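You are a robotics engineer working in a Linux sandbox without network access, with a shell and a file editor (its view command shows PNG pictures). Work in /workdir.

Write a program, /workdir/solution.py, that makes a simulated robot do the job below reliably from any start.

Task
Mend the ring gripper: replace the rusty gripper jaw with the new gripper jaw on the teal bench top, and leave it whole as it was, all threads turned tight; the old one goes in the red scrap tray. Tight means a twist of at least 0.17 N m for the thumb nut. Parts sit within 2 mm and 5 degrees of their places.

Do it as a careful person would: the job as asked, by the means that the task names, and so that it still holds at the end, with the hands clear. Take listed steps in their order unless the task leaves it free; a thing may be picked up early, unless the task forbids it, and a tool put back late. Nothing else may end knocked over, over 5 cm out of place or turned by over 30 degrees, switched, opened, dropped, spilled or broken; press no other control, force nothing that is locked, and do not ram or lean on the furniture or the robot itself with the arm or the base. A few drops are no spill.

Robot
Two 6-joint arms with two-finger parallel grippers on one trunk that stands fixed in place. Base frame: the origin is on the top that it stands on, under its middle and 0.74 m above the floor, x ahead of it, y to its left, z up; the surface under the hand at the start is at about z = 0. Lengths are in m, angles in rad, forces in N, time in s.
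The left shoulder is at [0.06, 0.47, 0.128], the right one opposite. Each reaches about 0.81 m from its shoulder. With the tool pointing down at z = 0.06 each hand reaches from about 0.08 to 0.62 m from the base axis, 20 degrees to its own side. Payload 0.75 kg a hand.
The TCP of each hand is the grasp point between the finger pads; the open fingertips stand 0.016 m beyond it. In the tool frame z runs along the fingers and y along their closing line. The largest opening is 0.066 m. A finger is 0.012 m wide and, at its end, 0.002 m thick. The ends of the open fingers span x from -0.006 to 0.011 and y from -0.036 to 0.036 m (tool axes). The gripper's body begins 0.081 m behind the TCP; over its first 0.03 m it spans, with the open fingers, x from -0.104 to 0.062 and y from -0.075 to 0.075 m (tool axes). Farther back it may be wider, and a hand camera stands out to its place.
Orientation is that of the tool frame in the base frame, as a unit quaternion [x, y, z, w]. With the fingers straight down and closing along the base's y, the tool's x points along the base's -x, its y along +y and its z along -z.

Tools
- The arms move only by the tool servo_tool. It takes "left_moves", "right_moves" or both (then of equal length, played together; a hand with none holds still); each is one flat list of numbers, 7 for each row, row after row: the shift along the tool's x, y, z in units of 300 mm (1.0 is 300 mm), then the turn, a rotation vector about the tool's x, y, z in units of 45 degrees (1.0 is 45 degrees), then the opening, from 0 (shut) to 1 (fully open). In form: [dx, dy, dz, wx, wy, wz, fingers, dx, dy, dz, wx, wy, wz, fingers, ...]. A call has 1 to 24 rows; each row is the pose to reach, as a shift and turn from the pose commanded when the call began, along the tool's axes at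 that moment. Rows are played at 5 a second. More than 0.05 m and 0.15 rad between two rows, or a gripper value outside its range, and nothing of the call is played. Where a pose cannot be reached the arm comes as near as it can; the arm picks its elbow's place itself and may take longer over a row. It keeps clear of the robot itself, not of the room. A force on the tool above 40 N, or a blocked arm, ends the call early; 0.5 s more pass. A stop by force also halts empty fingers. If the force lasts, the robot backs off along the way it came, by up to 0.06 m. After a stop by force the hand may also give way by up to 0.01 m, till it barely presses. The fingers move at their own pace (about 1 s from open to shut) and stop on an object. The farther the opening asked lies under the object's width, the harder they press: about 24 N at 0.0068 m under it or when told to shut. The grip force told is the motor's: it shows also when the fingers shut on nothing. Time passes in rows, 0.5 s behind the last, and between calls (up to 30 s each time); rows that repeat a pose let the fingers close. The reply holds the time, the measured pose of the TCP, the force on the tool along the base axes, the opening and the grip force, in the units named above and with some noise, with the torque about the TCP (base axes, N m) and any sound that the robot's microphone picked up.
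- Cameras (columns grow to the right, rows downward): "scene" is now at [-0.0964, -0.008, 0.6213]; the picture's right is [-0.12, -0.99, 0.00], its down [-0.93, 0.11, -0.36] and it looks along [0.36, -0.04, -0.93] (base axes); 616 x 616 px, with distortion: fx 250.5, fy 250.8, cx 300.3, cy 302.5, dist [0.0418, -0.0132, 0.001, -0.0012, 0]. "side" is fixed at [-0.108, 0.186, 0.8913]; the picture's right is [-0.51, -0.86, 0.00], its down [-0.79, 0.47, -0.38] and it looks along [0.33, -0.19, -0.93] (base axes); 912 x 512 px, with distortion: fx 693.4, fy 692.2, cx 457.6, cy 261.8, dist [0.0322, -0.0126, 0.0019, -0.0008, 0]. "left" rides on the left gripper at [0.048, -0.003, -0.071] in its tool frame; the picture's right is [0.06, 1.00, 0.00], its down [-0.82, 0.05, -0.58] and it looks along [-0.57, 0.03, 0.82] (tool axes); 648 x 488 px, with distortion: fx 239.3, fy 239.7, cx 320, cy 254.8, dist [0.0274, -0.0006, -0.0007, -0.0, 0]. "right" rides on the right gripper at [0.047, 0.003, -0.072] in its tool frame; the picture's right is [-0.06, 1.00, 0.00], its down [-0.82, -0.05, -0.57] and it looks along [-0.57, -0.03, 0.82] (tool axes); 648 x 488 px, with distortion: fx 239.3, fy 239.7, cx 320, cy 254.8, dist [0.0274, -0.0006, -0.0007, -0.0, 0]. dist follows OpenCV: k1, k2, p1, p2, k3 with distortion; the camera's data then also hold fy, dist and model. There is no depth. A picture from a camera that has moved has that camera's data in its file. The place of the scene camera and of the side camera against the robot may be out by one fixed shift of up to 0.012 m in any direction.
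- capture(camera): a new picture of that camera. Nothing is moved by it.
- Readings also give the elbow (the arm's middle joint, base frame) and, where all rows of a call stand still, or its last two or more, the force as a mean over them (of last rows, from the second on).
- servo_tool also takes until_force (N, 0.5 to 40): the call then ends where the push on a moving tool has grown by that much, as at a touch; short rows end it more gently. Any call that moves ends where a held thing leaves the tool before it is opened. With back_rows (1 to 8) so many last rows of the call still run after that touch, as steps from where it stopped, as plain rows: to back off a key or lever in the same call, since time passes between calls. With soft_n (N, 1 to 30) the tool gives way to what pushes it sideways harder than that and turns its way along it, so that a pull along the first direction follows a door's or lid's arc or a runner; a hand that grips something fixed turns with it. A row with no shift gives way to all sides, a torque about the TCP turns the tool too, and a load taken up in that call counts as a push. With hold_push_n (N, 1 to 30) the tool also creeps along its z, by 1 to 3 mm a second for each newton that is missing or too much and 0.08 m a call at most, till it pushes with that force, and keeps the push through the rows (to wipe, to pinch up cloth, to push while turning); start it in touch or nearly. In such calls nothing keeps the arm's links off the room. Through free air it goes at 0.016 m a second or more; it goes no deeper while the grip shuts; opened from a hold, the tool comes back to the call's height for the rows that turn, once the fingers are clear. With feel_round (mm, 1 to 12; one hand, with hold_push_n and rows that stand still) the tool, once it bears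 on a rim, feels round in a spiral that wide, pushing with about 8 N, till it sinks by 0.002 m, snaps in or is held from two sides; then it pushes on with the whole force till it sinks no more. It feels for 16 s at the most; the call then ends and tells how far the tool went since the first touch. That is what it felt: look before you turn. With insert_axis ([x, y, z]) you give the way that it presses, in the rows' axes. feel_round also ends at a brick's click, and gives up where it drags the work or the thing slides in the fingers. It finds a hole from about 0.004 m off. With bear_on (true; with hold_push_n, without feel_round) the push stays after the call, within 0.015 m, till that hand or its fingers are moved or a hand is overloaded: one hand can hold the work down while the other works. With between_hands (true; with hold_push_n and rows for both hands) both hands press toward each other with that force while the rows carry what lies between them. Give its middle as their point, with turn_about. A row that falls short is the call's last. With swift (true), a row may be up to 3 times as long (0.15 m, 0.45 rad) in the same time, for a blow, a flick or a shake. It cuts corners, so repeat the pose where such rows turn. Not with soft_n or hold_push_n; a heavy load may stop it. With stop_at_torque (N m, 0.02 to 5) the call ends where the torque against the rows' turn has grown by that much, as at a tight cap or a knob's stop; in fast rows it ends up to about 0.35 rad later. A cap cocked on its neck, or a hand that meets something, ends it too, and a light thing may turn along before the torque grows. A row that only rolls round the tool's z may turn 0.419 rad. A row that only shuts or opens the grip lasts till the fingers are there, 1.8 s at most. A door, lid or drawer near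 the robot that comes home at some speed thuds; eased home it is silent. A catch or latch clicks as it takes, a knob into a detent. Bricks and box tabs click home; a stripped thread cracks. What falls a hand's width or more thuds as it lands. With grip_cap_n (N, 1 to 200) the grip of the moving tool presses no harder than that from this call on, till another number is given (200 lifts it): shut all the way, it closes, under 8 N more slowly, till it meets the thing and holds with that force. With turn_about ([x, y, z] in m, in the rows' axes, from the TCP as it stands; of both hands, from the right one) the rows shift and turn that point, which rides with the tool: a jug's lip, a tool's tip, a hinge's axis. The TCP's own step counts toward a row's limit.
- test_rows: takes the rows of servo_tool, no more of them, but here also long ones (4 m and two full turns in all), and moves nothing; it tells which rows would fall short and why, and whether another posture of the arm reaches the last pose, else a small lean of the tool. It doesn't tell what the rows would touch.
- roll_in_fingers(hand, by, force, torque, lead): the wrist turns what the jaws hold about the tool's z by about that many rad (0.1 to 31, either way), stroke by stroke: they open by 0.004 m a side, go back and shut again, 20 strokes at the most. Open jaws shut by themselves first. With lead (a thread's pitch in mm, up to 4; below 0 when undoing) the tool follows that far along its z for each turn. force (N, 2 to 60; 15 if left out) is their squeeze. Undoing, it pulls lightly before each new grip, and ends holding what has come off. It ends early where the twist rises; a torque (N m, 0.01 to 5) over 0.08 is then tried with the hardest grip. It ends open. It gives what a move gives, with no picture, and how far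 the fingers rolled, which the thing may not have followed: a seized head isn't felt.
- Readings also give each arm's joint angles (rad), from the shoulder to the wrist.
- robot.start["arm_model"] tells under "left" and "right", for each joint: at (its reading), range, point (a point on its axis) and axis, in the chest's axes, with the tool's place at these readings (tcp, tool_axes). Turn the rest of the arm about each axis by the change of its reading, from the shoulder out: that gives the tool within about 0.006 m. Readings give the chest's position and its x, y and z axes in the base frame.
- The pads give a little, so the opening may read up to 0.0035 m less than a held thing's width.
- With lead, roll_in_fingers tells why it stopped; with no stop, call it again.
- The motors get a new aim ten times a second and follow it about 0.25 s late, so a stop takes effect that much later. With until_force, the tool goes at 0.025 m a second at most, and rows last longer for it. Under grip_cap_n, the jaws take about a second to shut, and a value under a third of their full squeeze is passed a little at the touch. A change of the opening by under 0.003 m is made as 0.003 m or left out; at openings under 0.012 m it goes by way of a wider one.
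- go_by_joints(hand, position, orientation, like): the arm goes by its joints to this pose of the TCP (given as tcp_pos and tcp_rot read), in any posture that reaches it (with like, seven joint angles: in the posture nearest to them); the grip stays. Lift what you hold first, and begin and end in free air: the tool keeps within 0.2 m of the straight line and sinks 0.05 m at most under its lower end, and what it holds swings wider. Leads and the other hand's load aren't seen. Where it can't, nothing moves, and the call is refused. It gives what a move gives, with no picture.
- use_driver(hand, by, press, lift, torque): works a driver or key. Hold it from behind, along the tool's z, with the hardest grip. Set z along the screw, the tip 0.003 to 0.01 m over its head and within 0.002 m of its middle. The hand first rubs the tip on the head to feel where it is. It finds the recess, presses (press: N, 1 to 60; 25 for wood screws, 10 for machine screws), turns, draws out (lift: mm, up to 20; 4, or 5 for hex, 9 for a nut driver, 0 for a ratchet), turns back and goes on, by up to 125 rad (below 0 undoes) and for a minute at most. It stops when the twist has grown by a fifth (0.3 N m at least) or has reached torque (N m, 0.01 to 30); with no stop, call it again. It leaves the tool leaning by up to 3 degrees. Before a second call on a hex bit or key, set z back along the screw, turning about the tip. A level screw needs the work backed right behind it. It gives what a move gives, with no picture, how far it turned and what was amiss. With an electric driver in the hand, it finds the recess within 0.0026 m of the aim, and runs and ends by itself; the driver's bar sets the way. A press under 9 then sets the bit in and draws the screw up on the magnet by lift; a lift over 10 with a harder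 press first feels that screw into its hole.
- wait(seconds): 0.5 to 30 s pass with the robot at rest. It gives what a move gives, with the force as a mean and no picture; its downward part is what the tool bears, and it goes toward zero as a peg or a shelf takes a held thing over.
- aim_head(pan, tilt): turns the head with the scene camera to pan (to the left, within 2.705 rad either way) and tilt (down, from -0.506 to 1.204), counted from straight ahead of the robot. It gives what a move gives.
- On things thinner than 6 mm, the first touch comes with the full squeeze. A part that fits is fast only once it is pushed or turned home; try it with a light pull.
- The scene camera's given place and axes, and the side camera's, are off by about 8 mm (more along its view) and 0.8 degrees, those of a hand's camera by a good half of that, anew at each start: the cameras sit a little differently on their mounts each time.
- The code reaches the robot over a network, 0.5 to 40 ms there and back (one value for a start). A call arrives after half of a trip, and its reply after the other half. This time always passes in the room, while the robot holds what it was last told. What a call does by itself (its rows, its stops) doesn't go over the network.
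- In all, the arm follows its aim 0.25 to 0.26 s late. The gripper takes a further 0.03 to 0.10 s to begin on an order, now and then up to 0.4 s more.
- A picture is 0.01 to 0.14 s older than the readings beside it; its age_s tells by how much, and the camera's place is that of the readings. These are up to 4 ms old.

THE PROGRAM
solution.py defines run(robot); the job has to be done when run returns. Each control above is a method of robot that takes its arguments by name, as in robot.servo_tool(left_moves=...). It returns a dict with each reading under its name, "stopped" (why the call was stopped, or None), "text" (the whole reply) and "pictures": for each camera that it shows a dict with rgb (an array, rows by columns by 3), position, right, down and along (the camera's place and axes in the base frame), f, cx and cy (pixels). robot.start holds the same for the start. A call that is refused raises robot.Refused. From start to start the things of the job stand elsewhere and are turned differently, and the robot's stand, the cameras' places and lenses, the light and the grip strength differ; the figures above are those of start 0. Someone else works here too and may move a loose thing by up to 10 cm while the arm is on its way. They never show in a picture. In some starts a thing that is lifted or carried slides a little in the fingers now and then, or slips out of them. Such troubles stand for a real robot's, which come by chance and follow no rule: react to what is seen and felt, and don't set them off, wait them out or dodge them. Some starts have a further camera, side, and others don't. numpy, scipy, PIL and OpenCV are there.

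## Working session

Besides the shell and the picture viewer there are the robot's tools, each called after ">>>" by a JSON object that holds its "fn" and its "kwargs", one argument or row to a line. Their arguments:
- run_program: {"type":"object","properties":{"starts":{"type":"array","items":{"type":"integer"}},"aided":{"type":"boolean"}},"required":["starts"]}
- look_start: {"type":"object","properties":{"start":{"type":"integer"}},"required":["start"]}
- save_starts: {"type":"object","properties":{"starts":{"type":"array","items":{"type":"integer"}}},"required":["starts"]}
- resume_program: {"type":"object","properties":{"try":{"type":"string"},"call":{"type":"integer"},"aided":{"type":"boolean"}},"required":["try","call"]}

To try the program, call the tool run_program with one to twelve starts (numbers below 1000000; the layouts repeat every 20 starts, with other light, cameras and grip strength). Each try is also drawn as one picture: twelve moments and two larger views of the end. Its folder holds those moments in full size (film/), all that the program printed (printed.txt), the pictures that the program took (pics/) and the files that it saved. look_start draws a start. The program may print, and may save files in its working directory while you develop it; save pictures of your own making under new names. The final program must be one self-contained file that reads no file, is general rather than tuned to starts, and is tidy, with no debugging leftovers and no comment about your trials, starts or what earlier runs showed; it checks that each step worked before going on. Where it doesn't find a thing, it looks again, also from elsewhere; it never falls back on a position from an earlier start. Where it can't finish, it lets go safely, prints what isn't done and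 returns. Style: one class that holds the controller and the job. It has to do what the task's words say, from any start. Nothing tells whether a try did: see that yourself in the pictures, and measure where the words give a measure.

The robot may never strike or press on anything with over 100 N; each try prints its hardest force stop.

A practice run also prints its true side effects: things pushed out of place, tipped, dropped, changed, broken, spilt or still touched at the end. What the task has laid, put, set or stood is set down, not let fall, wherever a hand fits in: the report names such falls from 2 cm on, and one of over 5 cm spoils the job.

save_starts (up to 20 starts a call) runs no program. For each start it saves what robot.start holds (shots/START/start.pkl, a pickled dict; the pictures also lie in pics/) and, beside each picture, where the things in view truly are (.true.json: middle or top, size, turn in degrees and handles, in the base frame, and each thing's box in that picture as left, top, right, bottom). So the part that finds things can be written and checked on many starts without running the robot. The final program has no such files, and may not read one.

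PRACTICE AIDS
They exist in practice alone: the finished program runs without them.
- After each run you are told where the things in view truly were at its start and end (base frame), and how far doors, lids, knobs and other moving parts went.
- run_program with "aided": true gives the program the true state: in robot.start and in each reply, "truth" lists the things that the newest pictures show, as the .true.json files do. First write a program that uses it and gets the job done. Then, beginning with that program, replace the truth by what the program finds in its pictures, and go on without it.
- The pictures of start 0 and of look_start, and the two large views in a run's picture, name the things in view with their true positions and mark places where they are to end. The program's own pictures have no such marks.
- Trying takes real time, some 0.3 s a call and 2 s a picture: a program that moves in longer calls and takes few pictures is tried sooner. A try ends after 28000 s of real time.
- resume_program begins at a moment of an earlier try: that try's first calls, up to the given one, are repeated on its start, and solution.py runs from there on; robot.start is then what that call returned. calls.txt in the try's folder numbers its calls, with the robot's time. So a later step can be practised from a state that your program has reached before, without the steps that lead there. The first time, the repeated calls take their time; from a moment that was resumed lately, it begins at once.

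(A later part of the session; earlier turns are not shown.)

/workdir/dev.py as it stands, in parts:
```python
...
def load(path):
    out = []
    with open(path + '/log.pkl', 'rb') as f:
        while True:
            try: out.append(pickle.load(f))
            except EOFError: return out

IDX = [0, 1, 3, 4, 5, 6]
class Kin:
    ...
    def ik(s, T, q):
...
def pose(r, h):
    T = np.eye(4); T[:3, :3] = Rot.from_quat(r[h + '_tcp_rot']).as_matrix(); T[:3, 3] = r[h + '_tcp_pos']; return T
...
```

>>> {"fn": "run_program", "kwargs": {
  "starts": [7]
}}

```text
start 7: the program ran to its end; ended at 172 s after 275 calls; force stops 0; side effects: none; picture: runs/003_start7/film.png
truly, at the start (base frame, m): gripper jaw middle [0.324, 0.161, 0.024], turned -156.0 degrees; gripper jaw middle [0.272, 0.043, 0.066], turned 30.0 degrees; gripper jaw middle [0.228, 0.043, 0.066], turned 150.0 degrees; jaw cover middle [0.25, 0.03, 0.072], turned -90.0 degrees; guard ring middle [0.25, 0.03, 0.075], turned -90.0 degrees; thumb nut middle [0.289, 0.008, 0.086], turned -90.0 degrees; thumb nut middle [0.25, 0.075, 0.086], turned -90.0 degrees; thumb nut middle [0.211, 0.008, 0.086], turned -90.0 degrees; rusty gripper jaw middle [0.25, 0.005, 0.066], turned -90.0 degrees; red scrap tray top [0.147, -0.201, 0.004], turned -96.0 degrees; leaflet middle [0.503, 0.026, 0.133], turned -90.0 degrees; scrap tray middle [0.147, -0.201, 0.015], turned -96.0 degrees
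truly, at the end (base frame, m): gripper jaw middle [0.324, 0.161, 0.024], turned -156.0 degrees; gripper jaw middle [0.272, 0.043, 0.066], turned 30.0 degrees; gripper jaw middle [0.228, 0.043, 0.066], turned 150.0 degrees; jaw cover middle [0.25, 0.03, 0.072], turned -90.0 degrees; guard ring middle [0.25, 0.03, 0.075], turned -90.0 degrees; thumb nut middle [0.289, 0.008, 0.086], turned -90.0 degrees; thumb nut middle [0.25, 0.075, 0.086], turned -90.0 degrees; thumb nut middle [0.211, 0.008, 0.086], turned -90.0 degrees; rusty gripper jaw middle [0.25, 0.005, 0.066], turned -90.0 degrees; red scrap tray top [0.147, -0.201, 0.004], turned -96.0 degrees; leaflet middle [0.503, 0.026, 0.133], turned -90.0 degrees; scrap tray middle [0.147, -0.201, 0.015], turned -96.0 degrees
0.8 0.053 0.2
0.6 0.0401 0.1
0.4 0.0259 0.0
0.2 0.013 0.1
0.1 0.006 0.0
0 0.0 25.0
every row is in reach
time_s: 171.9
left_tcp_pos: [0.2511, 0.029, 0.1585]
left_tcp_rot: [0.997, 0.072, 0.003, -0.004]
left_contact_force: [-2.2, 4.6, -3.4]
left_mean force: [-2.01, 4.79, -2.26]
left_wrist_torque: [-0.17, -0.13, 0.05]
left_width: 0.0655
left_gripper_force: 0.1
left_joint angles: [1.166, 0.442, 0.0, 1.182, -0.009, 1.524, -1.833]
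left_elbow: [0.1319, 0.3031, 0.374]
right_tcp_pos: [0.2994, -0.3017, 0.262]
right_tcp_rot: [0.001, 1.0, 0.003, -0.001]
right_contact_force: [-0.1, 0.1, -0.3]
right_mean force: [0.14, -0.05, -0.05]
right_wrist_torque: [-0.01, -0.03, -0.03]
right_width: 0.066
right_gripper_force: 0.0
right_joint angles: [0.609, -0.216, 0.0, 1.695, 0.005, 1.663, 0.609]
right_elbow: [0.0551, -0.4742, 0.4339]
chest position: [0.0001, 0.0, 0.1277]
chest axes: [[1.0, 0.0, 0.0], [0.0, 1.0, 0.0], [0.0, 0.0, 1.0]]
head pan, tilt: [-0.087, 1.011]
```

```bash
cd /workdir; cat > an1.py <<'EOF'
from dev import *
np.set_printoptions(suppress=True,precision=1,linewidth=200)
L=load('runs/003_start7'); k=Kin(L[0][2],'left')
cur=None
for name,kw,r,note in L:
    if name=='mark': cur=r; continue
    if name=='servo_tool' and cur is not None:
        j,a,qc=cur; cur=None
        q=np.array(r['left_joint angles'])[IDX]; T=pose(r,'left')
        qi=k.ik(T,q)
        if j<4 or a%2==0: print(j,a,(q-qc)*1000,(qi-q)*1000, np.array(r['left_contact_force']), r['time_s'])
EOF
python3 an1.py | awk 'NR<=100 || NR%2==0' | cut -c1-130
```

```text
0 1 [-0.  -2.7 -5.9 -5.7 11.7  1.7] [-0.5 -0.6  1.1  0.5 -1.5  0. ] [-4.  13.2 -2.5] 4.5
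0 2 [-0.  -2.7 -5.9 -5.7 11.7  1.7] [-0.4  1.  -1.7 -2.2  0.8  2.2] [-2.7  7.2  0.5] 5.2
0 3 [-1.  -2.7 -5.9 -5.7  7.7  1.7] [-0.5  0.9 -1.6 -0.6  1.1  1.1] [-1.   4.8  1.4] 5.9
0 4 [-2.  -0.7 -3.9 -5.7  2.7  1.7] [ 0.4 -1.7 -0.   0.9 -0.6  0.9] [ 3.2 -4.1  4.7] 6.7
0 5 [ 1.  -0.7 -3.9 -7.7  2.7  1.7] [-0.9 -0.7 -1.5  0.3  1.1  0.7] [-2.5  5.8 -1.2] 7.4
0 6 [-2.  -0.7 -3.9 -7.7 -1.3  1.7] [-0.3 -1.2  1.9 -0.8 -0.5  0.4] [ 2.6 -5.   4.6] 8.2
0 7 [ 1.  -0.7 -3.9 -7.7 -1.3  1.7] [-0.7  0.2  0.1  0.3  2.7  1. ] [-1.5  4.  -0.2] 8.9
0 8 [-1.  -0.7 -1.9 -9.7 -1.3  3.7] [-1.1  0.5 -1.8  2.3  2.2 -1.4] [ 1.1 -2.6  3.7] 9.6
0 7 [ 5.  -0.7 -1.9 -9.7 -1.3  1.7] [-0.6  1.5 -3.   1.5  4.3  1.1] [ 0.7 -2.7  3.3] 10.4
0 6 [ 4.  -0.7 -0.9 -9.7 -1.3  1.7] [ 0.2  0.9 -2.4  1.5  3.3  0.9] [ 0.4 -4.6  4.4] 11.1
0 5 [ 4.  -0.7 -0.9 -9.7 -1.3  1.7] [-0.4  0.3 -0.8  1.5  2.3  0.3] [ 0.6 -4.   3.6] 11.8
0 4 [ 3.  -0.7 -0.9 -9.7 -1.3  1.7] [ 0.8  0.4 -1.3  1.5  2.6  0.5] [-2.2  5.3 -0.9] 12.6
0 3 [ 4.  -0.7 -0.9 -9.7 -1.3  1.7] [-0.5  0.6 -1.5  1.5  2.7  0.2] [-0.5  0.1  1.3] 13.3
0 2 [ 5.  -0.7 -0.9 -9.7 -1.3  1.7] [ 0.1 -0.2 -0.3  1.6  2.2 -0.3] [ 0.2 -4.1  3.1] 14.1
0 1 [ 6.  -0.7  1.1 -7.7 -1.3  1.7] [-1.5 -0.2 -1.7 -0.4  1.5 -0.8] [-1.6  0.8  1.6] 14.8
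0 0 [ 5.  -0.7  1.1 -7.7 -1.3  1.7] [-1.3 -0.2 -1.3 -0.4  1.1 -1.6] [-0.7  0.1  0.7] 15.5
0 -1 [ 4.  -0.7  1.1 -7.7 -2.3  1.7] [ 0.3 -0.1 -1.2 -0.4  1.9 -1. ] [-4.6  8.1 -2.8] 16.3
0 -2 [ 4.  -0.7  1.1 -7.7 -2.3  1.7] [ 0.3 -0.3 -1.5 -0.4  2.4 -1. ] [-3.3  6.8 -1.8] 17.0
0 -3 [ 3.  -0.7  1.1 -7.7 -2.3  1.7] [ 0.3 -0.9 -0.3 -0.4  1.7 -0. ] [-3.9  6.4 -2.4] 17.9
0 -4 [ 4.  -0.7 -1.9 -7.7 -1.3 -0.3] [-0.7 -0.2 -0.1  0.4  0.9 -0.1] [-5.9 11.2 -5.3] 18.6
0 -5 [ 5.  -0.7 -1.9 -7.7 -1.3 -0.3] [ 0.1 -0.5 -0.6  0.4  1.7 -0.3] [-3.1  6.3 -2.4] 19.4
0 -6 [ 4.  -0.7 -1.9 -7.7 -1.3 -0.3] [ 0.3 -0.1 -1.8  0.4  2.5  0.9] [-4.7  9.5 -3.3] 20.1
0 -7 [ 5.  -0.7 -1.9 -7.7 -1.3 -0.3] [-1.   0.7 -3.1  0.4  3.  -1.3] [-5.   9.6 -3. ] 20.8
0 -8 [ 6.  -0.7 -1.9 -7.7 -1.3 -0.3] [-1.  -0.9 -1.2  0.4  2.7  1.6] [-4.9  8.6 -3.6] 21.6
0 -7 [ 1.  -0.7 -3.9 -7.7 -1.3  5.7] [-1.  -1.8  1.8  1.3  0.7 -1.4] [-1.5  2.8 -0.4] 22.3
0 -6 [-0.  -0.7 -3.9 -7.7 -1.3  5.7] [-0.3 -1.2  2.2  1.2 -0.2 -1.8] [0.5 1.7 0.6] 23.1
0 -5 [-0.  -0.7 -3.9 -7.7 -1.3  5.7] [-0.3  1.7 -2.4  0.4  3.3 -1.7] [-0.1  1.5  0.9] 23.8
0 -4 [-1.  -0.7 -1.9 -7.7 -2.3  5.7] [-0.4  0.5 -0.1  0.4  1.3 -0.7] [ 2.2 -5.8  4.5] 24.5
0 -3 [-0.   1.3 -1.9 -7.7 -2.3  5.7] [ 0.6 -1.9  0.5  0.4  1.1 -0.8] [-0.3  1.2  1.5] 25.3
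0 -2 [ 1.   1.3 -1.9 -7.7 -2.3  5.7] [-0.2 -1.5  1.2  0.4  0.  -2.5] [-0.8  2.1 -0.9] 26.0
0 -1 [ 2.   1.3 -1.9 -7.7 -2.3  5.7] [-0.6 -0.6 -0.6  0.4  0.9 -1.9] [-1.1  2.3  0.4] 26.8
0 0 [-1.   1.3 -1.9 -7.7 -1.3  3.7] [-0.4 -0.6 -0.2  0.4 -0.4  1.3] [ 1.3 -0.9  1.8] 27.5
1 1 [ 3.  -4.7 -1.9 -9.7 -1.3  3.7] [-1.   0.4 -1.9  1.6  2.1  0.7] [-3.1  5.3 -0.5] 28.4
1 2 [ 3.  -8.7 -1.9 -5.7 -1.3  3.7] [-0.7 -1.2 -0.1 -0.6  0.7  0.9] [-3.7  6.3 -0.2] 29.1
1 3 [ 1.  -4.7 -1.9 -5.7  0.7  3.7] [ 1.6 -1.1 -0.3 -1.6  1.4  1.2] [-5.9 12.9 -4.3] 29.8
1 4 [  1.  -10.7  -1.9  -5.7   0.7   3.7] [ 1.4 -0.9 -0.6 -1.6  1.5  1.1] [-0.6  1.4  3.2] 30.6
1 5 [  1.  -11.7  -1.9  -5.7   0.7   3.7] [ 0.6  1.5 -1.7 -0.3  2.3  0.2] [-2.   4.4  0.4] 31.3
1 6 [ 1.  -6.7 -1.9 -5.7  0.7  3.7] [ 0.2 -0.3 -1.8  0.2  2.1 -0.2] [-4.9  9.9 -3.1] 32.0
1 7 [ 1.  -9.7 -1.9 -5.7  0.7  3.7] [-0.9 -0.7 -0.7  1.2  1.  -1.3] [-3.4  4.9  1.4] 32.8
1 8 [ 1.  -6.7 -1.9 -5.7  2.7  3.7] [ 0.1 -0.8  1.2 -0.9 -1.7 -0.2] [-6.3 13.4 -4.4] 33.5
1 7 [ 1.   1.3 -3.9 -5.7  2.7  3.7] [ 0.3 -0.8  0.3 -1.7  1.   0.1] [-4.1  7.7 -1.9] 34.3
1 6 [ 1.   7.3 -8.9 -5.7  7.7  3.7] [-0.1 -2.4  1.2 -0.9 -0.1 -0.4] [-5.4 12.2 -5. ] 35.0
1 5 [ 1.  13.3 -8.9 -5.7  5.7  3.7] [-0.4 -1.8 -0.2 -0.1  0.8 -0.8] [ 3.  -7.7  2.7] 35.7
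1 4 [ 1.  19.3 -8.9 -5.7  7.7  3.7] [-0.1 -1.2 -1.1 -0.9  1.  -0.4] [-1.3  3.5 -3.3] 36.5
1 3 [ 1.  25.3 -8.9 -5.7  7.7  3.7] [-0.1 -1.3 -1.7 -0.9  1.6 -0.4] [ 1.6 -5.3 -0.4] 37.2
1 2 [ 1.  31.3 -8.9 -5.7  2.7  3.7] [-0.2 -1.9  0.2 -0.4 -0.9 -0.6] [  6.9 -16.2   3.6] 38.0
1 1 [ 1.  35.3 -8.9 -5.7  2.7  3.7] [-0.1 -0.5  0.8 -0.4 -1.  -0.5] [ 3.6 -9.2 -1.8] 38.7
1 0 [ 1.  39.3 -8.9 -5.7  4.7  3.7] [ 0.7 -1.4  0.1 -2.2 -0.2  0.4] [ 3.1 -6.3 -3.8] 39.4
1 -1 [ 1.  35.3 -8.9 -5.7  4.7  3.7] [-0.3 -0.9 -0.2 -0.1 -0.3 -0.7] [  6.4 -13.7   0.7] 40.2
1 -2 [ 1.  32.3 -7.9 -7.7  2.7  3.7] [-0.  -0.8  0.3  1.4  0.1 -0.4] [  7.1 -16.8   2. ] 40.9
1 -3 [ 1.  36.3 -7.9 -5.7  4.7  3.7] [-0.1 -0.2 -0.4 -0.6  0.2 -0.5] [ 2.3 -5.5 -4.3] 41.6
1 -4 [ 1.  32.3 -7.9 -7.7  4.7  3.7] [ 1.1  0.1  0.1 -1.  -0.3  0.8] [  7.5 -17.1   3.1] 42.4
1 -5 [ 1.  38.3 -7.9 -7.7  4.7  3.7] [ 1.  -0.3  0.  -1.   0.1  0.7] [ 3.1 -8.2 -3.1] 43.2
1 -6 [ 1.  37.3 -7.9 -7.7  4.7  3.7] [-0.5 -0.4  0.1  2.2 -0.1 -0.9] [ 3.  -7.8 -2.8] 43.9
1 -7 [ 1.  32.3 -7.9 -7.7  4.7  3.7] [ 0.6  0.5 -1.3 -0.2  1.7  0.2] [  5.4 -13.9   1.2] 44.6
1 -8 [ 1.  37.3 -7.9 -7.7  4.7  3.7] [ 1.   0.1 -2.9  0.6  2.8  0.5] [ 3.5 -8.  -2.6] 45.4
1 -7 [ 3.  29.3 -7.9 -7.7  2.7  3.7] [-0.4  0.8 -1.4 -0.4  2.   1.2] [  6.  -13.3   2.5] 46.1
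1 -6 [ 1.  23.3 -7.9 -7.7  2.7  3.7] [ 1.2 -0.1 -0.2  0.3 -0.1  0.7] [ 1.1 -4.  -2.4] 46.8
1 -5 [ 1.  17.3 -7.9 -7.7  2.7  3.7] [ 0.9 -0.4 -0.2  0.4  0.1  0.4] [-0.4 -2.  -2. ] 47.6
1 -4 [ 1.  11.3 -5.9 -7.7 -1.3  3.7] [ 0.9 -0.3  0.   0.4  1.8  0.5] [ 4.5 -9.7  4.5] 48.3
1 -3 [ 1.   5.3 -5.9 -7.7  4.7  3.7] [ 0.9  0.5 -2.7  0.6  2.1  0.4] [-1.1  4.1 -3.1] 49.2
1 -2 [ 1.  -0.7 -5.9 -7.7  2.7  3.7] [ 1.3 -0.3 -1.  -0.4  0.7  1. ] [ 0.8 -2.6  3.5] 49.9
1 -1 [ 1.  -6.7 -5.9 -7.7  2.7  3.7] [ 1.   0.1 -0.9 -0.4  0.2  0.6] [0.5 0.9 2.7] 50.6
1 0 [  1.  -12.7  -3.9  -5.7   0.7   3.7] [ 1.   0.5 -1.6 -0.6  1.3  0.6] [-0.1 -0.8  5.3] 51.4
2 1 [ 1.  -7.7 -9.9 -5.7  0.7  3.7] [ 0.9  0.2 -1.1 -0.3  0.5  0.5] [ 0.6 -0.8  2.9] 52.1
2 2 [ 1.  -7.7 -8.9 -5.7  0.7  3.7] [ 1.3  0.3  0.6 -1.7 -0.2  0.9] [ 0.9 -2.   4.4] 52.9
2 3 [  1.   -5.7 -11.9  -5.7   0.7   3.7] [ 1.4  1.1 -2.  -1.4  1.2  1. ] [ 0.2 -1.6  3.6] 53.6
2 4 [ 1.  -5.7 -8.9 -5.7  0.7  3.7] [ 0.7 -1.2  1.3 -0.1 -1.8  0.3] [ 0.6 -2.5  4.3] 54.3
2 5 [  1.   -3.7 -10.9  -5.7   0.7   3.7] [ 0.1 -1.5 -0.3  1.2  1.3 -0.3] [ 0.1 -2.3  3.6] 55.1
2 6 [ 1.  -3.7 -8.9 -5.7  0.7  3.7] [ 0.6 -1.8 -0.5 -0.1  1.8  0.2] [ 1.1 -2.3  3.2] 55.8
2 7 [  1.   -3.7 -10.9  -5.7   0.7   3.7] [ 0.3 -0.7 -1.4  0.2  2.2  1.9] [-2.4  4.8  0.1] 56.5
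2 8 [ 1.  -3.7 -4.9 -5.7 -1.3  3.7] [ 0.5 -1.8  0.3 -0.   2.3  2.1] [ 1.1 -4.2  3.3] 57.3
2 7 [ 1.  -3.7  1.1 -5.7  0.7  3.7] [ 0.4 -2.2  0.3 -0.1  0.7  2. ] [-5.3 13.4 -4.2] 58.0
2 6 [ 1.  -3.7  0.1 -5.7  2.7  3.7] [ 0.9 -0.6 -0.4 -0.3  0.4  2.5] [-6.5 12.8 -3.6] 58.8
2 5 [ 1.  -3.7 -0.9 -5.7  2.7  3.7] [-0.2  0.  -1.2  2.   2.   1.3] [-6.4 14.1 -4.5] 59.5
2 4 [ 1.  -3.7 -1.9 -5.7  4.7  3.7] [ 0.1 -1.2  0.9  0.7 -1.   1.7] [-5.8 14.2 -4.4] 60.2
2 3 [ 1.  -3.7 -2.9 -5.7  4.7  3.7] [ 0.1  1.2 -2.7  0.5  2.8  1.7] [-5.9 14.2 -4.6] 61.0
2 2 [ 1.  -2.7 -1.9 -5.7  4.7  3.7] [ 0.2 -0.5 -0.2  0.2  1.6  1.8] [-7.2 14.2 -4. ] 61.7
2 1 [ 1.  -0.7 -6.9 -5.7  5.7  3.7] [ 0.7  0.9 -1.8 -1.1  2.6  2.3] [-4.5  9.3 -2.4] 62.5
2 0 [ 3.  -0.7 -3.9 -9.7  7.7  6.7] [-0.1  0.2 -0.  -0.  -0.9  0.6] [-3.   8.9 -1.1] 63.2
2 -1 [ 3.   1.3 -1.9 -7.7  5.7  5.7] [-0.1 -1.1 -0.2  1.4  1.6  1.5] [-5.  12.8 -4.1] 64.0
2 -2 [ 3.   1.3 -2.9 -7.7  5.7  6.7] [-0.8 -1.3  0.5  1.9  1.9 -0.2] [-5.2 11.6 -3.3] 64.7
2 -3 [ 3.   1.3  2.1 -7.7  4.7  6.7] [ 0.5 -1.9  0.3 -0.2 -0.5  1.1] [-2.4  5.4 -1.5] 65.4
2 -4 [ 3.   1.3 -0.9 -7.7  4.7  6.7] [ 0.2 -1.5  0.8 -0.7 -1.3  0.8] [-6.1 13.3 -5.4] 66.2
2 -5 [ 3.   1.3  1.1 -5.7  4.7  5.7] [ 0.  -2.4  3.1  0.7 -1.7  1.5] [-5.4 11.5 -3.8] 66.9
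2 -6 [ 3.   1.3  2.1 -5.7  4.7  6.7] [-0.  -0.7  0.5  0.4 -0.2  0.4] [-5.1 11.5 -3.8] 67.7
2 -7 [ 3.   1.3  1.1 -5.7  4.7  5.7] [-0.6 -1.3  0.3 -0.1 -1.4  0.9] [-5.1 10.  -3.2] 68.4
2 -8 [ 3.   1.3  2.1 -5.7  4.7  5.7] [-0.3 -1.1 -0.2 -0.4 -0.5 -0.9] [-4.6 11.  -4.7] 69.1
2 -7 [ 3.   1.3 -5.9 -5.7  0.7  5.7] [-0.8 -0.2  0.5  0.4  2.1  0.6] [-3.2  5.2 -1.8] 69.9
2 -6 [ 3.   1.3 -7.9 -7.7  0.7  6.7] [-1.1 -0.4 -0.9  1.6  1.6 -0.6] [ 2.1 -4.7  4.4] 70.6
2 -5 [ 3.   1.3 -3.9 -7.7 -2.3  5.7] [-1.1 -0.7 -0.4  1.9 -1.3  0.3] [-2.8  4.3 -0.3] 71.3
2 -4 [ 1.   1.3 -7.9 -5.7 -2.3  5.7] [ 1.7  0.  -0.9 -1.7  0.2  1.2] [-0.9  2.1 -0.6] 72.1
2 -3 [ 1.   1.3 -3.9 -5.7 -4.3  3.7] [ 0.5  0.  -0.7  0.7  1.7 -0.1] [ 1.4 -5.3  4. ] 72.8
2 -2 [ 1.   3.3 -3.9 -7.7 -2.3  1.7] [ 1.3 -1.1 -1.5 -0.4  1.   0.9] [ 2.9 -6.2  4. ] 73.6
2 -1 [ 1.   3.3 -6.9 -7.7 -2.3  1.7] [ 0.6 -1.8 -1.1  0.6  0.9  0.2] [-1.5  3.7 -0.6] 74.3
2 0 [  1.    3.3 -10.9  -5.7  -1.3   1.7] [ 0.4 -0.6 -2.   0.7  2.9 -0.1] [ 1.2 -4.7  3.5] 75.0
3 1 [  1.    3.3 -10.9 -11.7  -1.3   1.7] [ 1.3 -1.7  0.4 -1.1  0.8  0.9] [ 1.4 -3.7  3.5] 75.8
3 2 [  3.    3.3  -8.9 -12.7  -1.3   1.7] [-0.4 -1.1 -0.7 -0.6  1.6  1. ] [ 2.1 -5.4  4.1] 76.5
3 3 [  3.    3.3  -7.9 -11.7  -1.3   1.7] [-0.9 -0.5 -0.9 -1.3  0.8  0.1] [ 1.9 -2.7  2.8] 77.3
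3 4 [  3.    3.3  -5.9 -12.7  -1.3   1.7] [-0.4 -0.  -2.3 -0.8  2.   2.4] [ 2.2 -4.5  3.1] 78.0
3 6 [  3.    3.3  -5.9 -12.7  -1.3   3.7] [ 0.1 -0.8 -0.2  0.6 -0.1  0.2] [-1.   1.7 -1.1] 79.5
3 8 [  3.    3.3  -5.9 -10.7  -1.3   3.7] [ 0.3 -0.1 -0.7  1.1  1.6 -0.3] [-3.5  7.7 -2.3] 81.0
3 6 [ 3.   3.3 -5.9 -8.7  2.7  3.7] [-0.7  1.5 -3.6  0.6  3.  -0.7] [-2.4  5.1 -1.3] 82.7
3 4 [ 3.   3.3 -7.9 -8.7  0.7  3.7] [-0.5  1.4 -1.8 -0.   4.4  0.1] [-2.2  6.1 -2.3] 84.2
3 2 [ 1.   4.3 -5.9 -3.7  0.7  3.7] [ 0.4 -1.3 -0.6 -1.2  1.5  1.4] [-3.  8. -3.] 85.7
3 0 [ 1.   4.3 -7.9 -2.7  2.7  3.7] [-0.  -1.3  1.8  0.9 -0.3 -0.7] [-1.4  3.6 -1. ] 87.2
3 -2 [ 3.   4.3 -7.9 -5.7  2.7  5.7] [-0.9 -0.1 -0.4 -0.2  2.5  1.2] [-1.   4.  -0.2] 88.7
3 -4 [ 3.   4.3 -7.9 -4.7  2.7  5.7] [-0.8 -1.5  2.   0.8 -0.6 -0.1] [-3.1  8.5 -2.3] 90.1
3 -6 [ 3.   4.3 -7.9 -1.7  4.7  5.7] [ 0.   0.8 -2.2  0.1  1.7  1. ] [-3.5  8.9 -4. ] 91.6
3 -8 [ 3.   4.3 -7.9 -1.7  0.7 -0.3] [-0.3 -0.3  0.3  0.3  1.3  1.4] [ 1.1 -4.1  3.1] 93.1
3 -6 [  3.    4.3  -3.9 -13.7  -1.3  -0.3] [-0.3  0.8 -1.1 -0.5  1.4 -0.4] [ 0.1 -0.7  0.4] 94.6
3 -4 [  3.    4.3  -3.9 -14.7  -1.3  -0.3] [ 0.3  0.4 -0.1 -0.7  1.1 -0.4] [ 2.7 -6.9  3.8] 96.1
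3 -2 [  3.    4.3  -3.9 -14.7  -1.3  -0.3] [-0.7  0.   1.5 -0.1  0.9  0. ] [ 2.8 -7.8  3.7] 97.6
3 0 [ 3.   4.3 -1.9 -7.7 -1.3 -0.3] [-0.2  0.1 -1.1  0.6  1.3 -0.6] [-2.1  4.2 -2.3] 99.0
4 4 [ 3.   4.3 -3.9 -9.7 -2.3 -0.3] [-1.   0.7 -0.2  2.   0.3 -1.4] [-0.7  2.7 -1.4] 102.0
4 8 [ 3.   6.3 -1.9 -7.7 -0.3  1.7] [ 1.1 -0.4 -3.  -0.9  2.   0.6] [-4.5  6.8 -4. ] 105.1
4 4 [ 3.   6.3 -5.9 -5.7  4.7  1.7] [-0.1 -0.4 -0.8 -0.6  2.2 -0.5] [ 0.4 -2.7  2.2] 108.3
4 0 [ 3.   6.3 -5.9 -7.7  7.7  1.7] [ 0.4 -1.2  0.5  0.1  0.3  0.1] [-3.1  4.8 -1.3] 111.2
4 -4 [ 3.   6.3 -7.9 -9.7 10.7  1.7] [ 0.5  0.   0.5 -0.   1.5  0.3] [-3.8 10.9 -3.1] 114.2
4 -8 [ 3.   6.3 -7.9 -9.7  6.7  1.7] [ 0.6 -1.4  2.  -0.  -1.   0.5] [ 0.7 -0.7  1.6] 117.2
4 -4 [ 3.   6.3 -7.9 -7.7 -3.3  1.7] [ 0.5  1.3 -1.3 -1.   3.5  0.3] [-0.7  2.1 -1.4] 120.1
4 0 [ 3.   6.3 -5.9 -7.7 -4.3  1.7] [ 0.1  1.2 -2.5  0.4  2.  -0.3] [-1.5  2.3 -1.8] 123.1
5 4 [ 3.   8.3 -5.9 -7.7 -2.3 -4.3] [ 0.3 -0.8 -2.  -0.4  1.6 -0.1] [-2.3  4.3 -2. ] 126.0
5 8 [ 3.   8.3 -5.9 -7.7 -2.3 -2.3] [ 0.2 -1.1 -1.3 -0.5  1.1 -0.1] [ 0.6  0.7 -0.8] 129.0
5 4 [ 3.   8.3 -5.9 -7.7 -1.3  3.7] [-1.  -0.2 -1.8  0.6  2.3  0.6] [-0.1 -0.8  0.5] 132.0
5 0 [ 3.   8.3 -5.9 -7.7 -1.3  8.7] [-1.  -1.1  0.   0.6  1.3 -0.3] [-0.5  0.  -1. ] 134.9
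5 -4 [ 3.   8.3 -5.9 -7.7  0.7  8.7] [ 0.3 -1.7  1.  -2.  -0.1  1.1] [-2.3  7.  -3.1] 137.9
5 -8 [ 3.   8.3 -7.9 -7.7  5.7  7.7] [-0.2 -1.9  2.  -1.1 -1.3  1.6] [-5.  10.5 -4.2] 140.8
5 -4 [ 3.   8.3 -7.9 -9.7  4.7 -2.3] [-0.6 -2.   1.8 -0.1 -2.6 -0.9] [-0.7  3.4 -0.8] 143.9
5 0 [ 3.   8.3 -7.9 -5.7  2.7 -7.3] [-0.2 -0.  -0.6 -2.2  0.8  2.4] [-2.1  4.3 -2.5] 146.8
```

```bash
cd /workdir; cat > an2.py <<'EOF'
from dev import *
import cv2
from scipy.optimize import least_squares
np.set_printoptions(suppress=True,precision=2,linewidth=200)
L=load('runs/003_start7')
pics=[];last=None
for name,kw,r,note in L:
    if name=='servo_tool': last=r
    if name=='capture': pics.append((r['pictures']['left'],last))
print(len(pics))
ims=[p['rgb'][...,::-1] for p,_ in pics[-15:]]
cv2.imwrite('v/a.png',np.vstack([np.hstack([cv2.resize(i,None,fx=.6,fy=.6,interpolation=cv2.INTER_AREA) for i in ims[k:k+5]]) for k in (0,5,10)]))
p=pics[0][0]
def back(p,uv,z):
    K=np.array([[p['f'],0,p['cx']],[0,p['fy'],p['cy']],[0,0,1]])
    x=cv2.undistortPoints(np.array(uv,float).reshape(-1,1,2),K,p['dist']).reshape(-1,2)
    d=x[:,:1]*p['right']+x[:,1:]*p['down']+p['along']
    return p['position']+d*((z-p['position'][2])/d[:,2:])
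cv2.imwrite('v/b.png',cv2.resize(p['rgb'][20:290,160:450,::-1],None,fx=4,fy=4,interpolation=cv2.INTER_CUBIC))
EOF
python3 an2.py
```

```text
64
```

View /workdir/v/a.png

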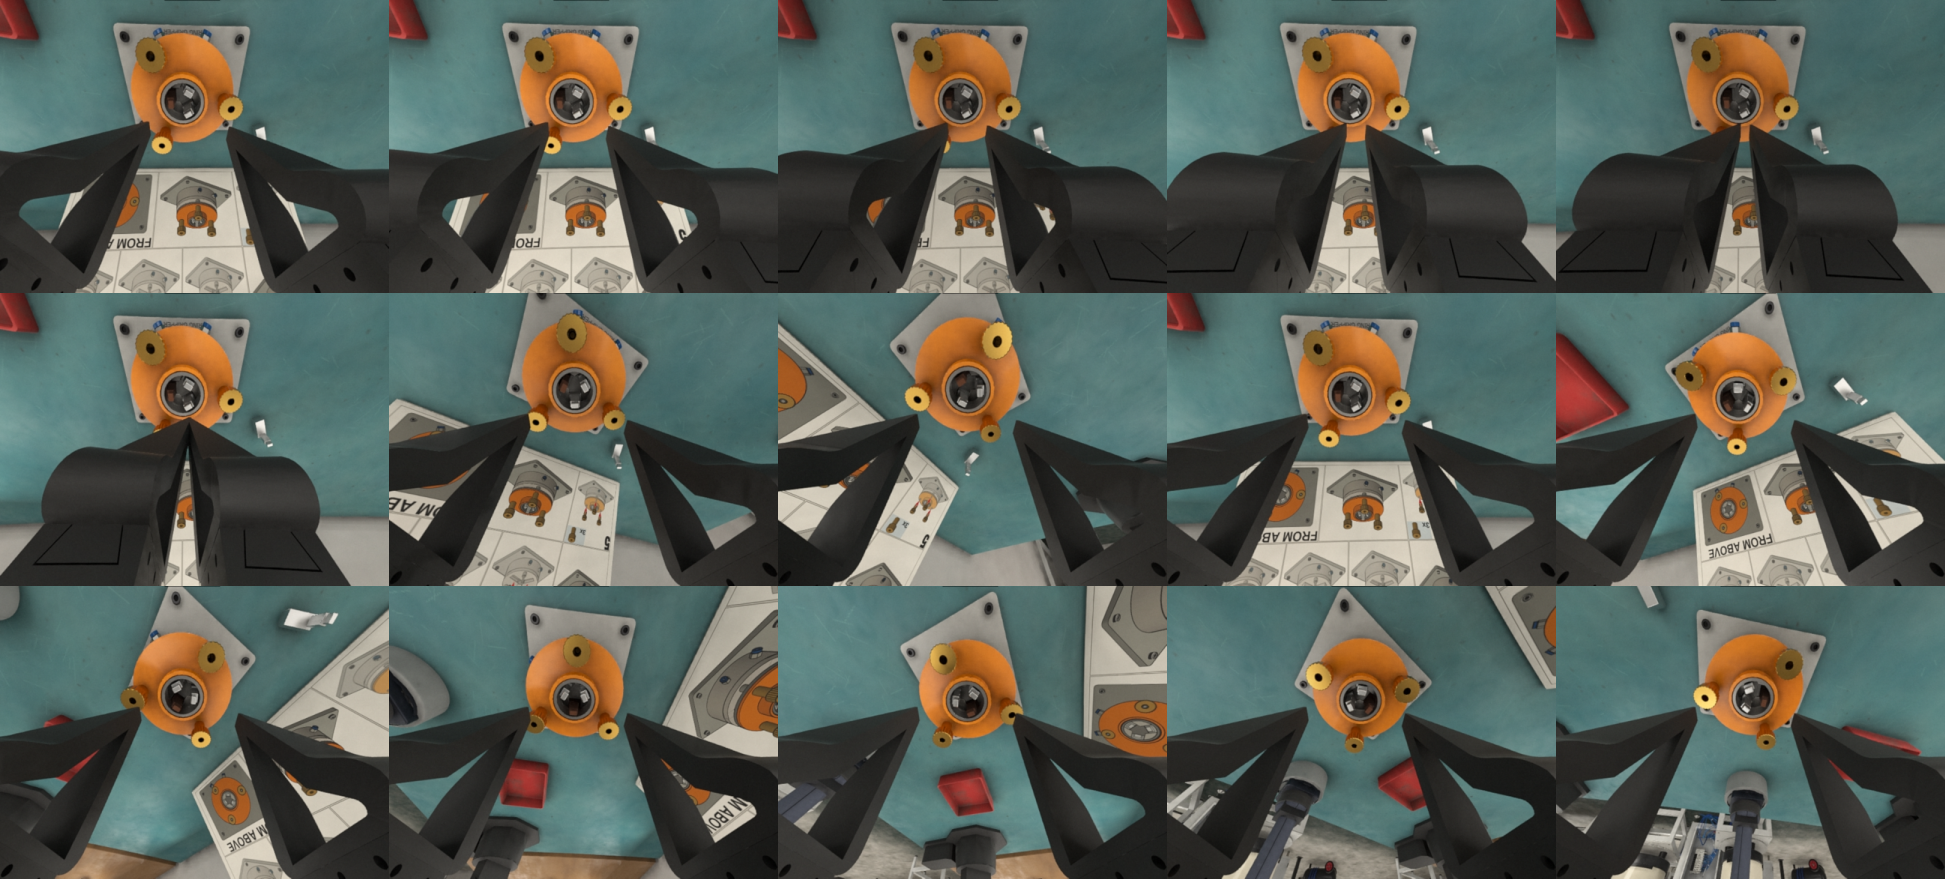

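View /workdir/v/b.png

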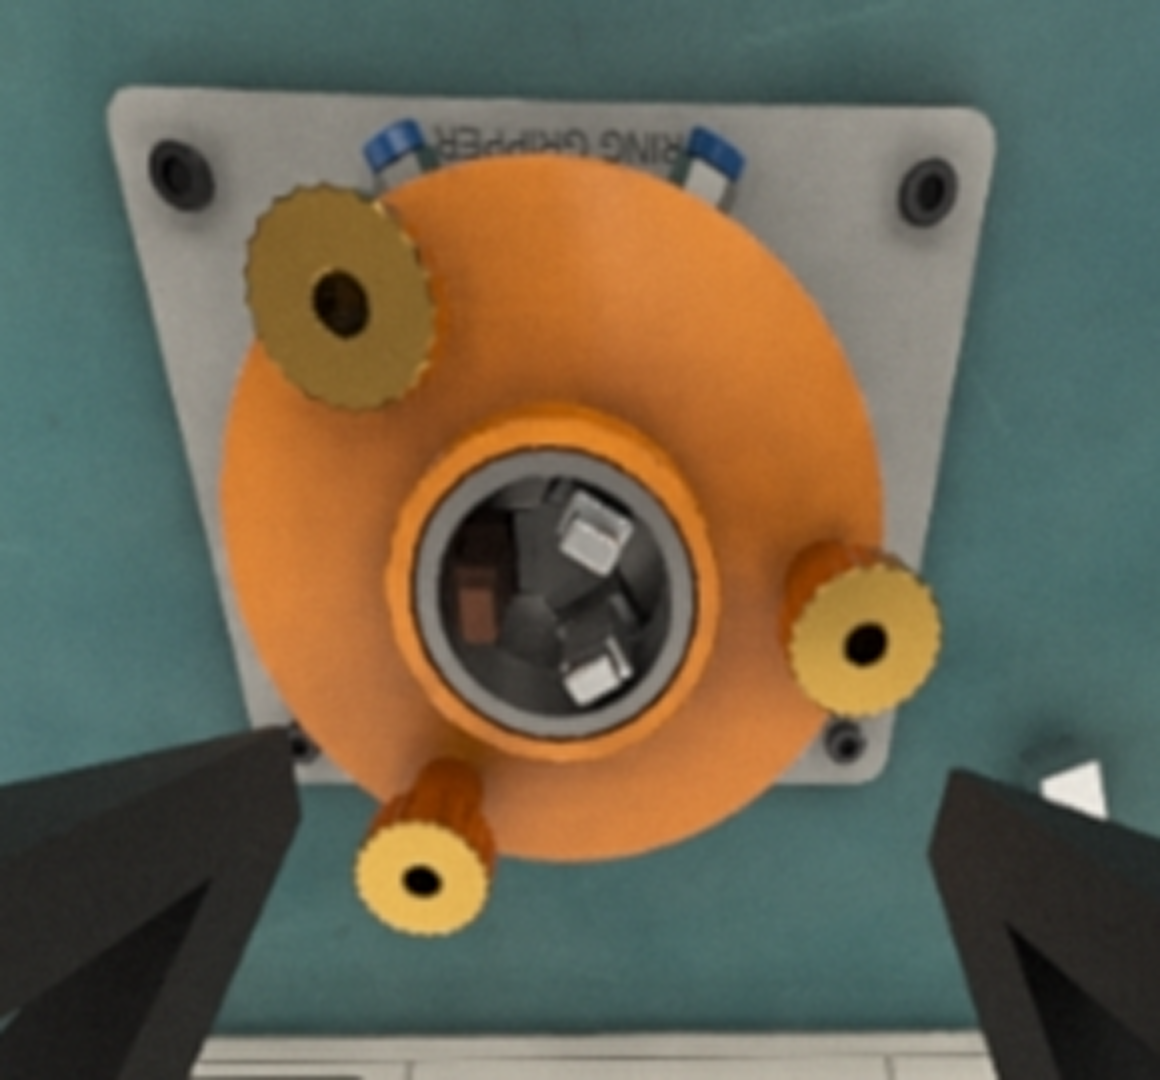

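```bash
cd /workdir; cat > vis.py <<'EOF'
import numpy as np, cv2
from scipy.spatial.transform import Rotation as Rot
from scipy.ndimage import map_coordinates
inv=np.linalg.inv
def frame(p=(0,0,0),w=(0,0,0)):
    T=np.eye(4);T[:3,:3]=Rot.from_rotvec(w).as_matrix();T[:3,3]=p;return T
def rotvec(T): return Rot.from_matrix(T[:3,:3]).as_rotvec()
def apply(T,P): return np.asarray(P)@T[:3,:3].T+T[:3,3]
class View:
    def __init__(s,p):
        s.K=np.array([[p['f'],0,p['cx']],[0,p['fy'],p['cy']],[0,0,1]])
        s.rgb=p['rgb']; s.dist=np.array(p['dist'])
        s.T=np.eye(4); s.T[:3,:3]=Rot.from_matrix(np.c_[p['right'],p['down'],p['along']]).as_matrix(); s.T[:3,3]=p['position']
        s.img=cv2.GaussianBlur(np.sqrt(s.rgb.astype(np.float32)+4),(0,0),0.5)
    def px(s,Pc):
        x=Pc[...,:2]/np.maximum(Pc[...,2:],1e-3); r2=np.minimum((x*x).sum(-1,keepdims=True),4); k1,k2,p1,p2,_=s.dist
        X,Y=x[...,:1],x[...,1:]
        d=x*(1+k1*r2+k2*r2*r2)+np.concatenate([2*p1*X*Y+p2*(r2+2*X*X),p1*(r2+2*Y*Y)+2*p2*X*Y],-1)
        return d*[s.K[0,0],s.K[1,1]]+s.K[:2,2]
    def ray(s,uv):
        x=cv2.undistortPoints(np.array(uv,float).reshape(-1,1,2),s.K,s.dist).reshape(-1,2)
        return np.c_[x,np.ones(len(x))]
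    def back(s,uv,z,T=None):
        T=s.T if T is None else T
        d=s.ray(uv)@T[:3,:3].T
        return T[:3,3]+d*((z-T[2,3])/d[:,2:])
def circle(x,y,z,r,n):
    a=np.arange(n)*2*np.pi/n
    return np.c_[x+r*np.cos(a),y+r*np.sin(a),np.full(n,z)],np.c_[-np.sin(a),np.cos(a),np.zeros(n)]
def line(a,b,n):
    a,b=np.array(a,float),np.array(b,float);t=(np.arange(n)[:,None]+.5)/n
    return a+(b-a)*t,np.tile((b-a)/np.linalg.norm(b-a),(n,1))
def flanks(x,y,z0,z1,r,n,eye):
    d=eye[:2]-[x,y];L=np.linalg.norm(d);a=np.arctan2(d[1],d[0]);b=np.arccos(min(r/max(L,1e-9),1))
    o=[line((x+r*np.cos(a+s*b),y+r*np.sin(a+s*b),z0),(x+r*np.cos(a+s*b),y+r*np.sin(a+s*b),z1),n) for s in(1,-1)]
    return np.vstack([o[0][0],o[1][0]]),np.vstack([o[0][1],o[1][1]])
def hidden(P,eye,solids,eps=0.0004):
    D=eye-P; out=np.zeros(len(P),bool); D=np.where(np.abs(D)<1e-9,1e-9,D)
    for s in solids:
        if s[0]=='tube':
            _,x,y,ri,ro,z0,z1=s
            ta,tb=(z0+eps/2-P[:,2])/D[:,2],(z1-eps/2-P[:,2])/D[:,2]
            t0,t1=np.maximum(np.minimum(ta,tb),0),np.minimum(np.maximum(ta,tb),1)
            p=P[:,:2]-[x,y];d=D[:,:2]
            tm=np.clip(-(p*d).sum(1)/(d*d).sum(1),t0,t1)
            r=lambda t:np.linalg.norm(p+d*t[:,None],axis=1)
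            out|=(t1>t0)&(r(tm)<ro-eps/2)&(np.maximum(r(t0),r(t1))>ri+eps/2*(ri>0))
        else:
            _,T,half=s;Ti=inv(T);p=apply(Ti,P);d=D@Ti[:3,:3].T;d=np.where(np.abs(d)<1e-9,1e-9,d);h=np.array(half)-eps/2
            ta,tb=(-h-p)/d,(h-p)/d
            out|=np.minimum(np.maximum(ta,tb).min(1),1)>np.maximum(np.minimum(ta,tb).max(1),0)
    return out
def seek(v,uv,n,R):
    t=np.arange(-R-1,R+1.01,0.5);tg=np.c_[-n[:,1],n[:,0]]
    prof=0
    for o in(-1,0,1):
        g=(uv[:,None]+o*tg[:,None]+t[None,:,None]*n[:,None]).astype(np.float32)
        prof=prof+cv2.remap(v.img,g[...,0],g[...,1],cv2.INTER_LINEAR,borderMode=cv2.BORDER_REPLICATE)/3
    G=np.linalg.norm(prof[:,2:]-prof[:,:-2],axis=2);t=t[1:-1]
    pk=(G[:,1:-1]>=G[:,:-2])&(G[:,1:-1]>G[:,2:])
    sc=np.where(pk,np.minimum(G[:,1:-1],1.2)*np.exp(-0.5*(t[1:-1]/(0.7*R))**2),0)
    i=sc.argmax(1)+1;k=np.arange(len(uv))
    a,b,c=G[k,i-1],G[k,i],G[k,i+1]
    off=t[i]+0.25*(a-c)/np.minimum(a-2*b+c,-1e-6)
    return off,np.where(sc.max(1)>0,b,0)
EOF
cat > an3.py <<'EOF'
from dev import *
from vis import *
from scipy.optimize import least_squares
np.set_printoptions(suppress=True,precision=2,linewidth=200)
L=load('runs/003_start7')
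p=[r for n,_,r,_ in L if n=='capture'][0]['pictures']['left']; v=View(p)
uv=lambda a:(np.array(a,float)+.5)/4-.5+[160,20]
C=np.array([.25,.03,0])
obj=np.array([[-.039,-.0225,.103],[0,.045,.103],[.039,-.0225,.103],[0,0,.084]])+C
im=uv([[341,303],[865,643],[422,881],[554,594]])
f=lambda x:(v.px(apply(inv(frame(C)@frame(x[:3],x[3:])@frame(-C)@v.T),obj))-im).ravel()
x=least_squares(f,np.zeros(6)).x;print(x[:3]*1e3,np.degrees(x[3:]),f(x))
T=frame(C)@frame(x[:3],x[3:])@frame(-C)@v.T
for z in (.008,.012):
    print((v.back(uv([[178,173],[929,190],[846,744],[300,745],[550,96],[190,460],[945,450],[330,783]]),z,T)-C)*1e3)
print((v.back(uv([[220,500],[885,520]]),.069,T)-C)*1e3)
print((v.back(uv([[386,590],[718,594],[412,590],[696,594],[438,590],[672,594]]),.0845,T)-C)*1e3)
EOF
python3 an3.py
```

```text
[ 9.15 18.7   3.6 ] [ 5.55 -3.79 -1.43] [ 0.03 -0.07  0.51 -0.02  0.22 -0.64 -0.79  0.73]
[[-46.17 -61.65   8.  ]
 [-48.23  74.83   8.  ]
 [ 66.77  79.13   8.  ]
 [ 64.29 -62.54   8.  ]
 [-58.94   3.82   8.  ]
 [ -0.56 -71.9    8.  ]
 [ -4.35  89.01   8.  ]
 [ 75.26 -57.1    8.  ]]
[[-46.31 -60.61  12.  ]
 [-48.33  73.46  12.  ]
 [ 64.64  77.68  12.  ]
 [ 62.2  -61.47  12.  ]
 [-58.84   3.71  12.  ]
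 [ -1.5  -70.68  12.  ]
 [ -5.22  87.38  12.  ]
 [ 72.98 -56.14  12.  ]]
[[ -9.37 -50.23  69.  ]
 [ -7.11  56.47  69.  ]]
[[ -1.21 -24.78  84.5 ]
 [ -0.55  26.15  84.5 ]
 [ -1.22 -20.93  84.5 ]
 [ -0.56  22.66  84.5 ]
 [ -1.23 -17.05  84.5 ]
 [ -0.58  18.87  84.5 ]]
```

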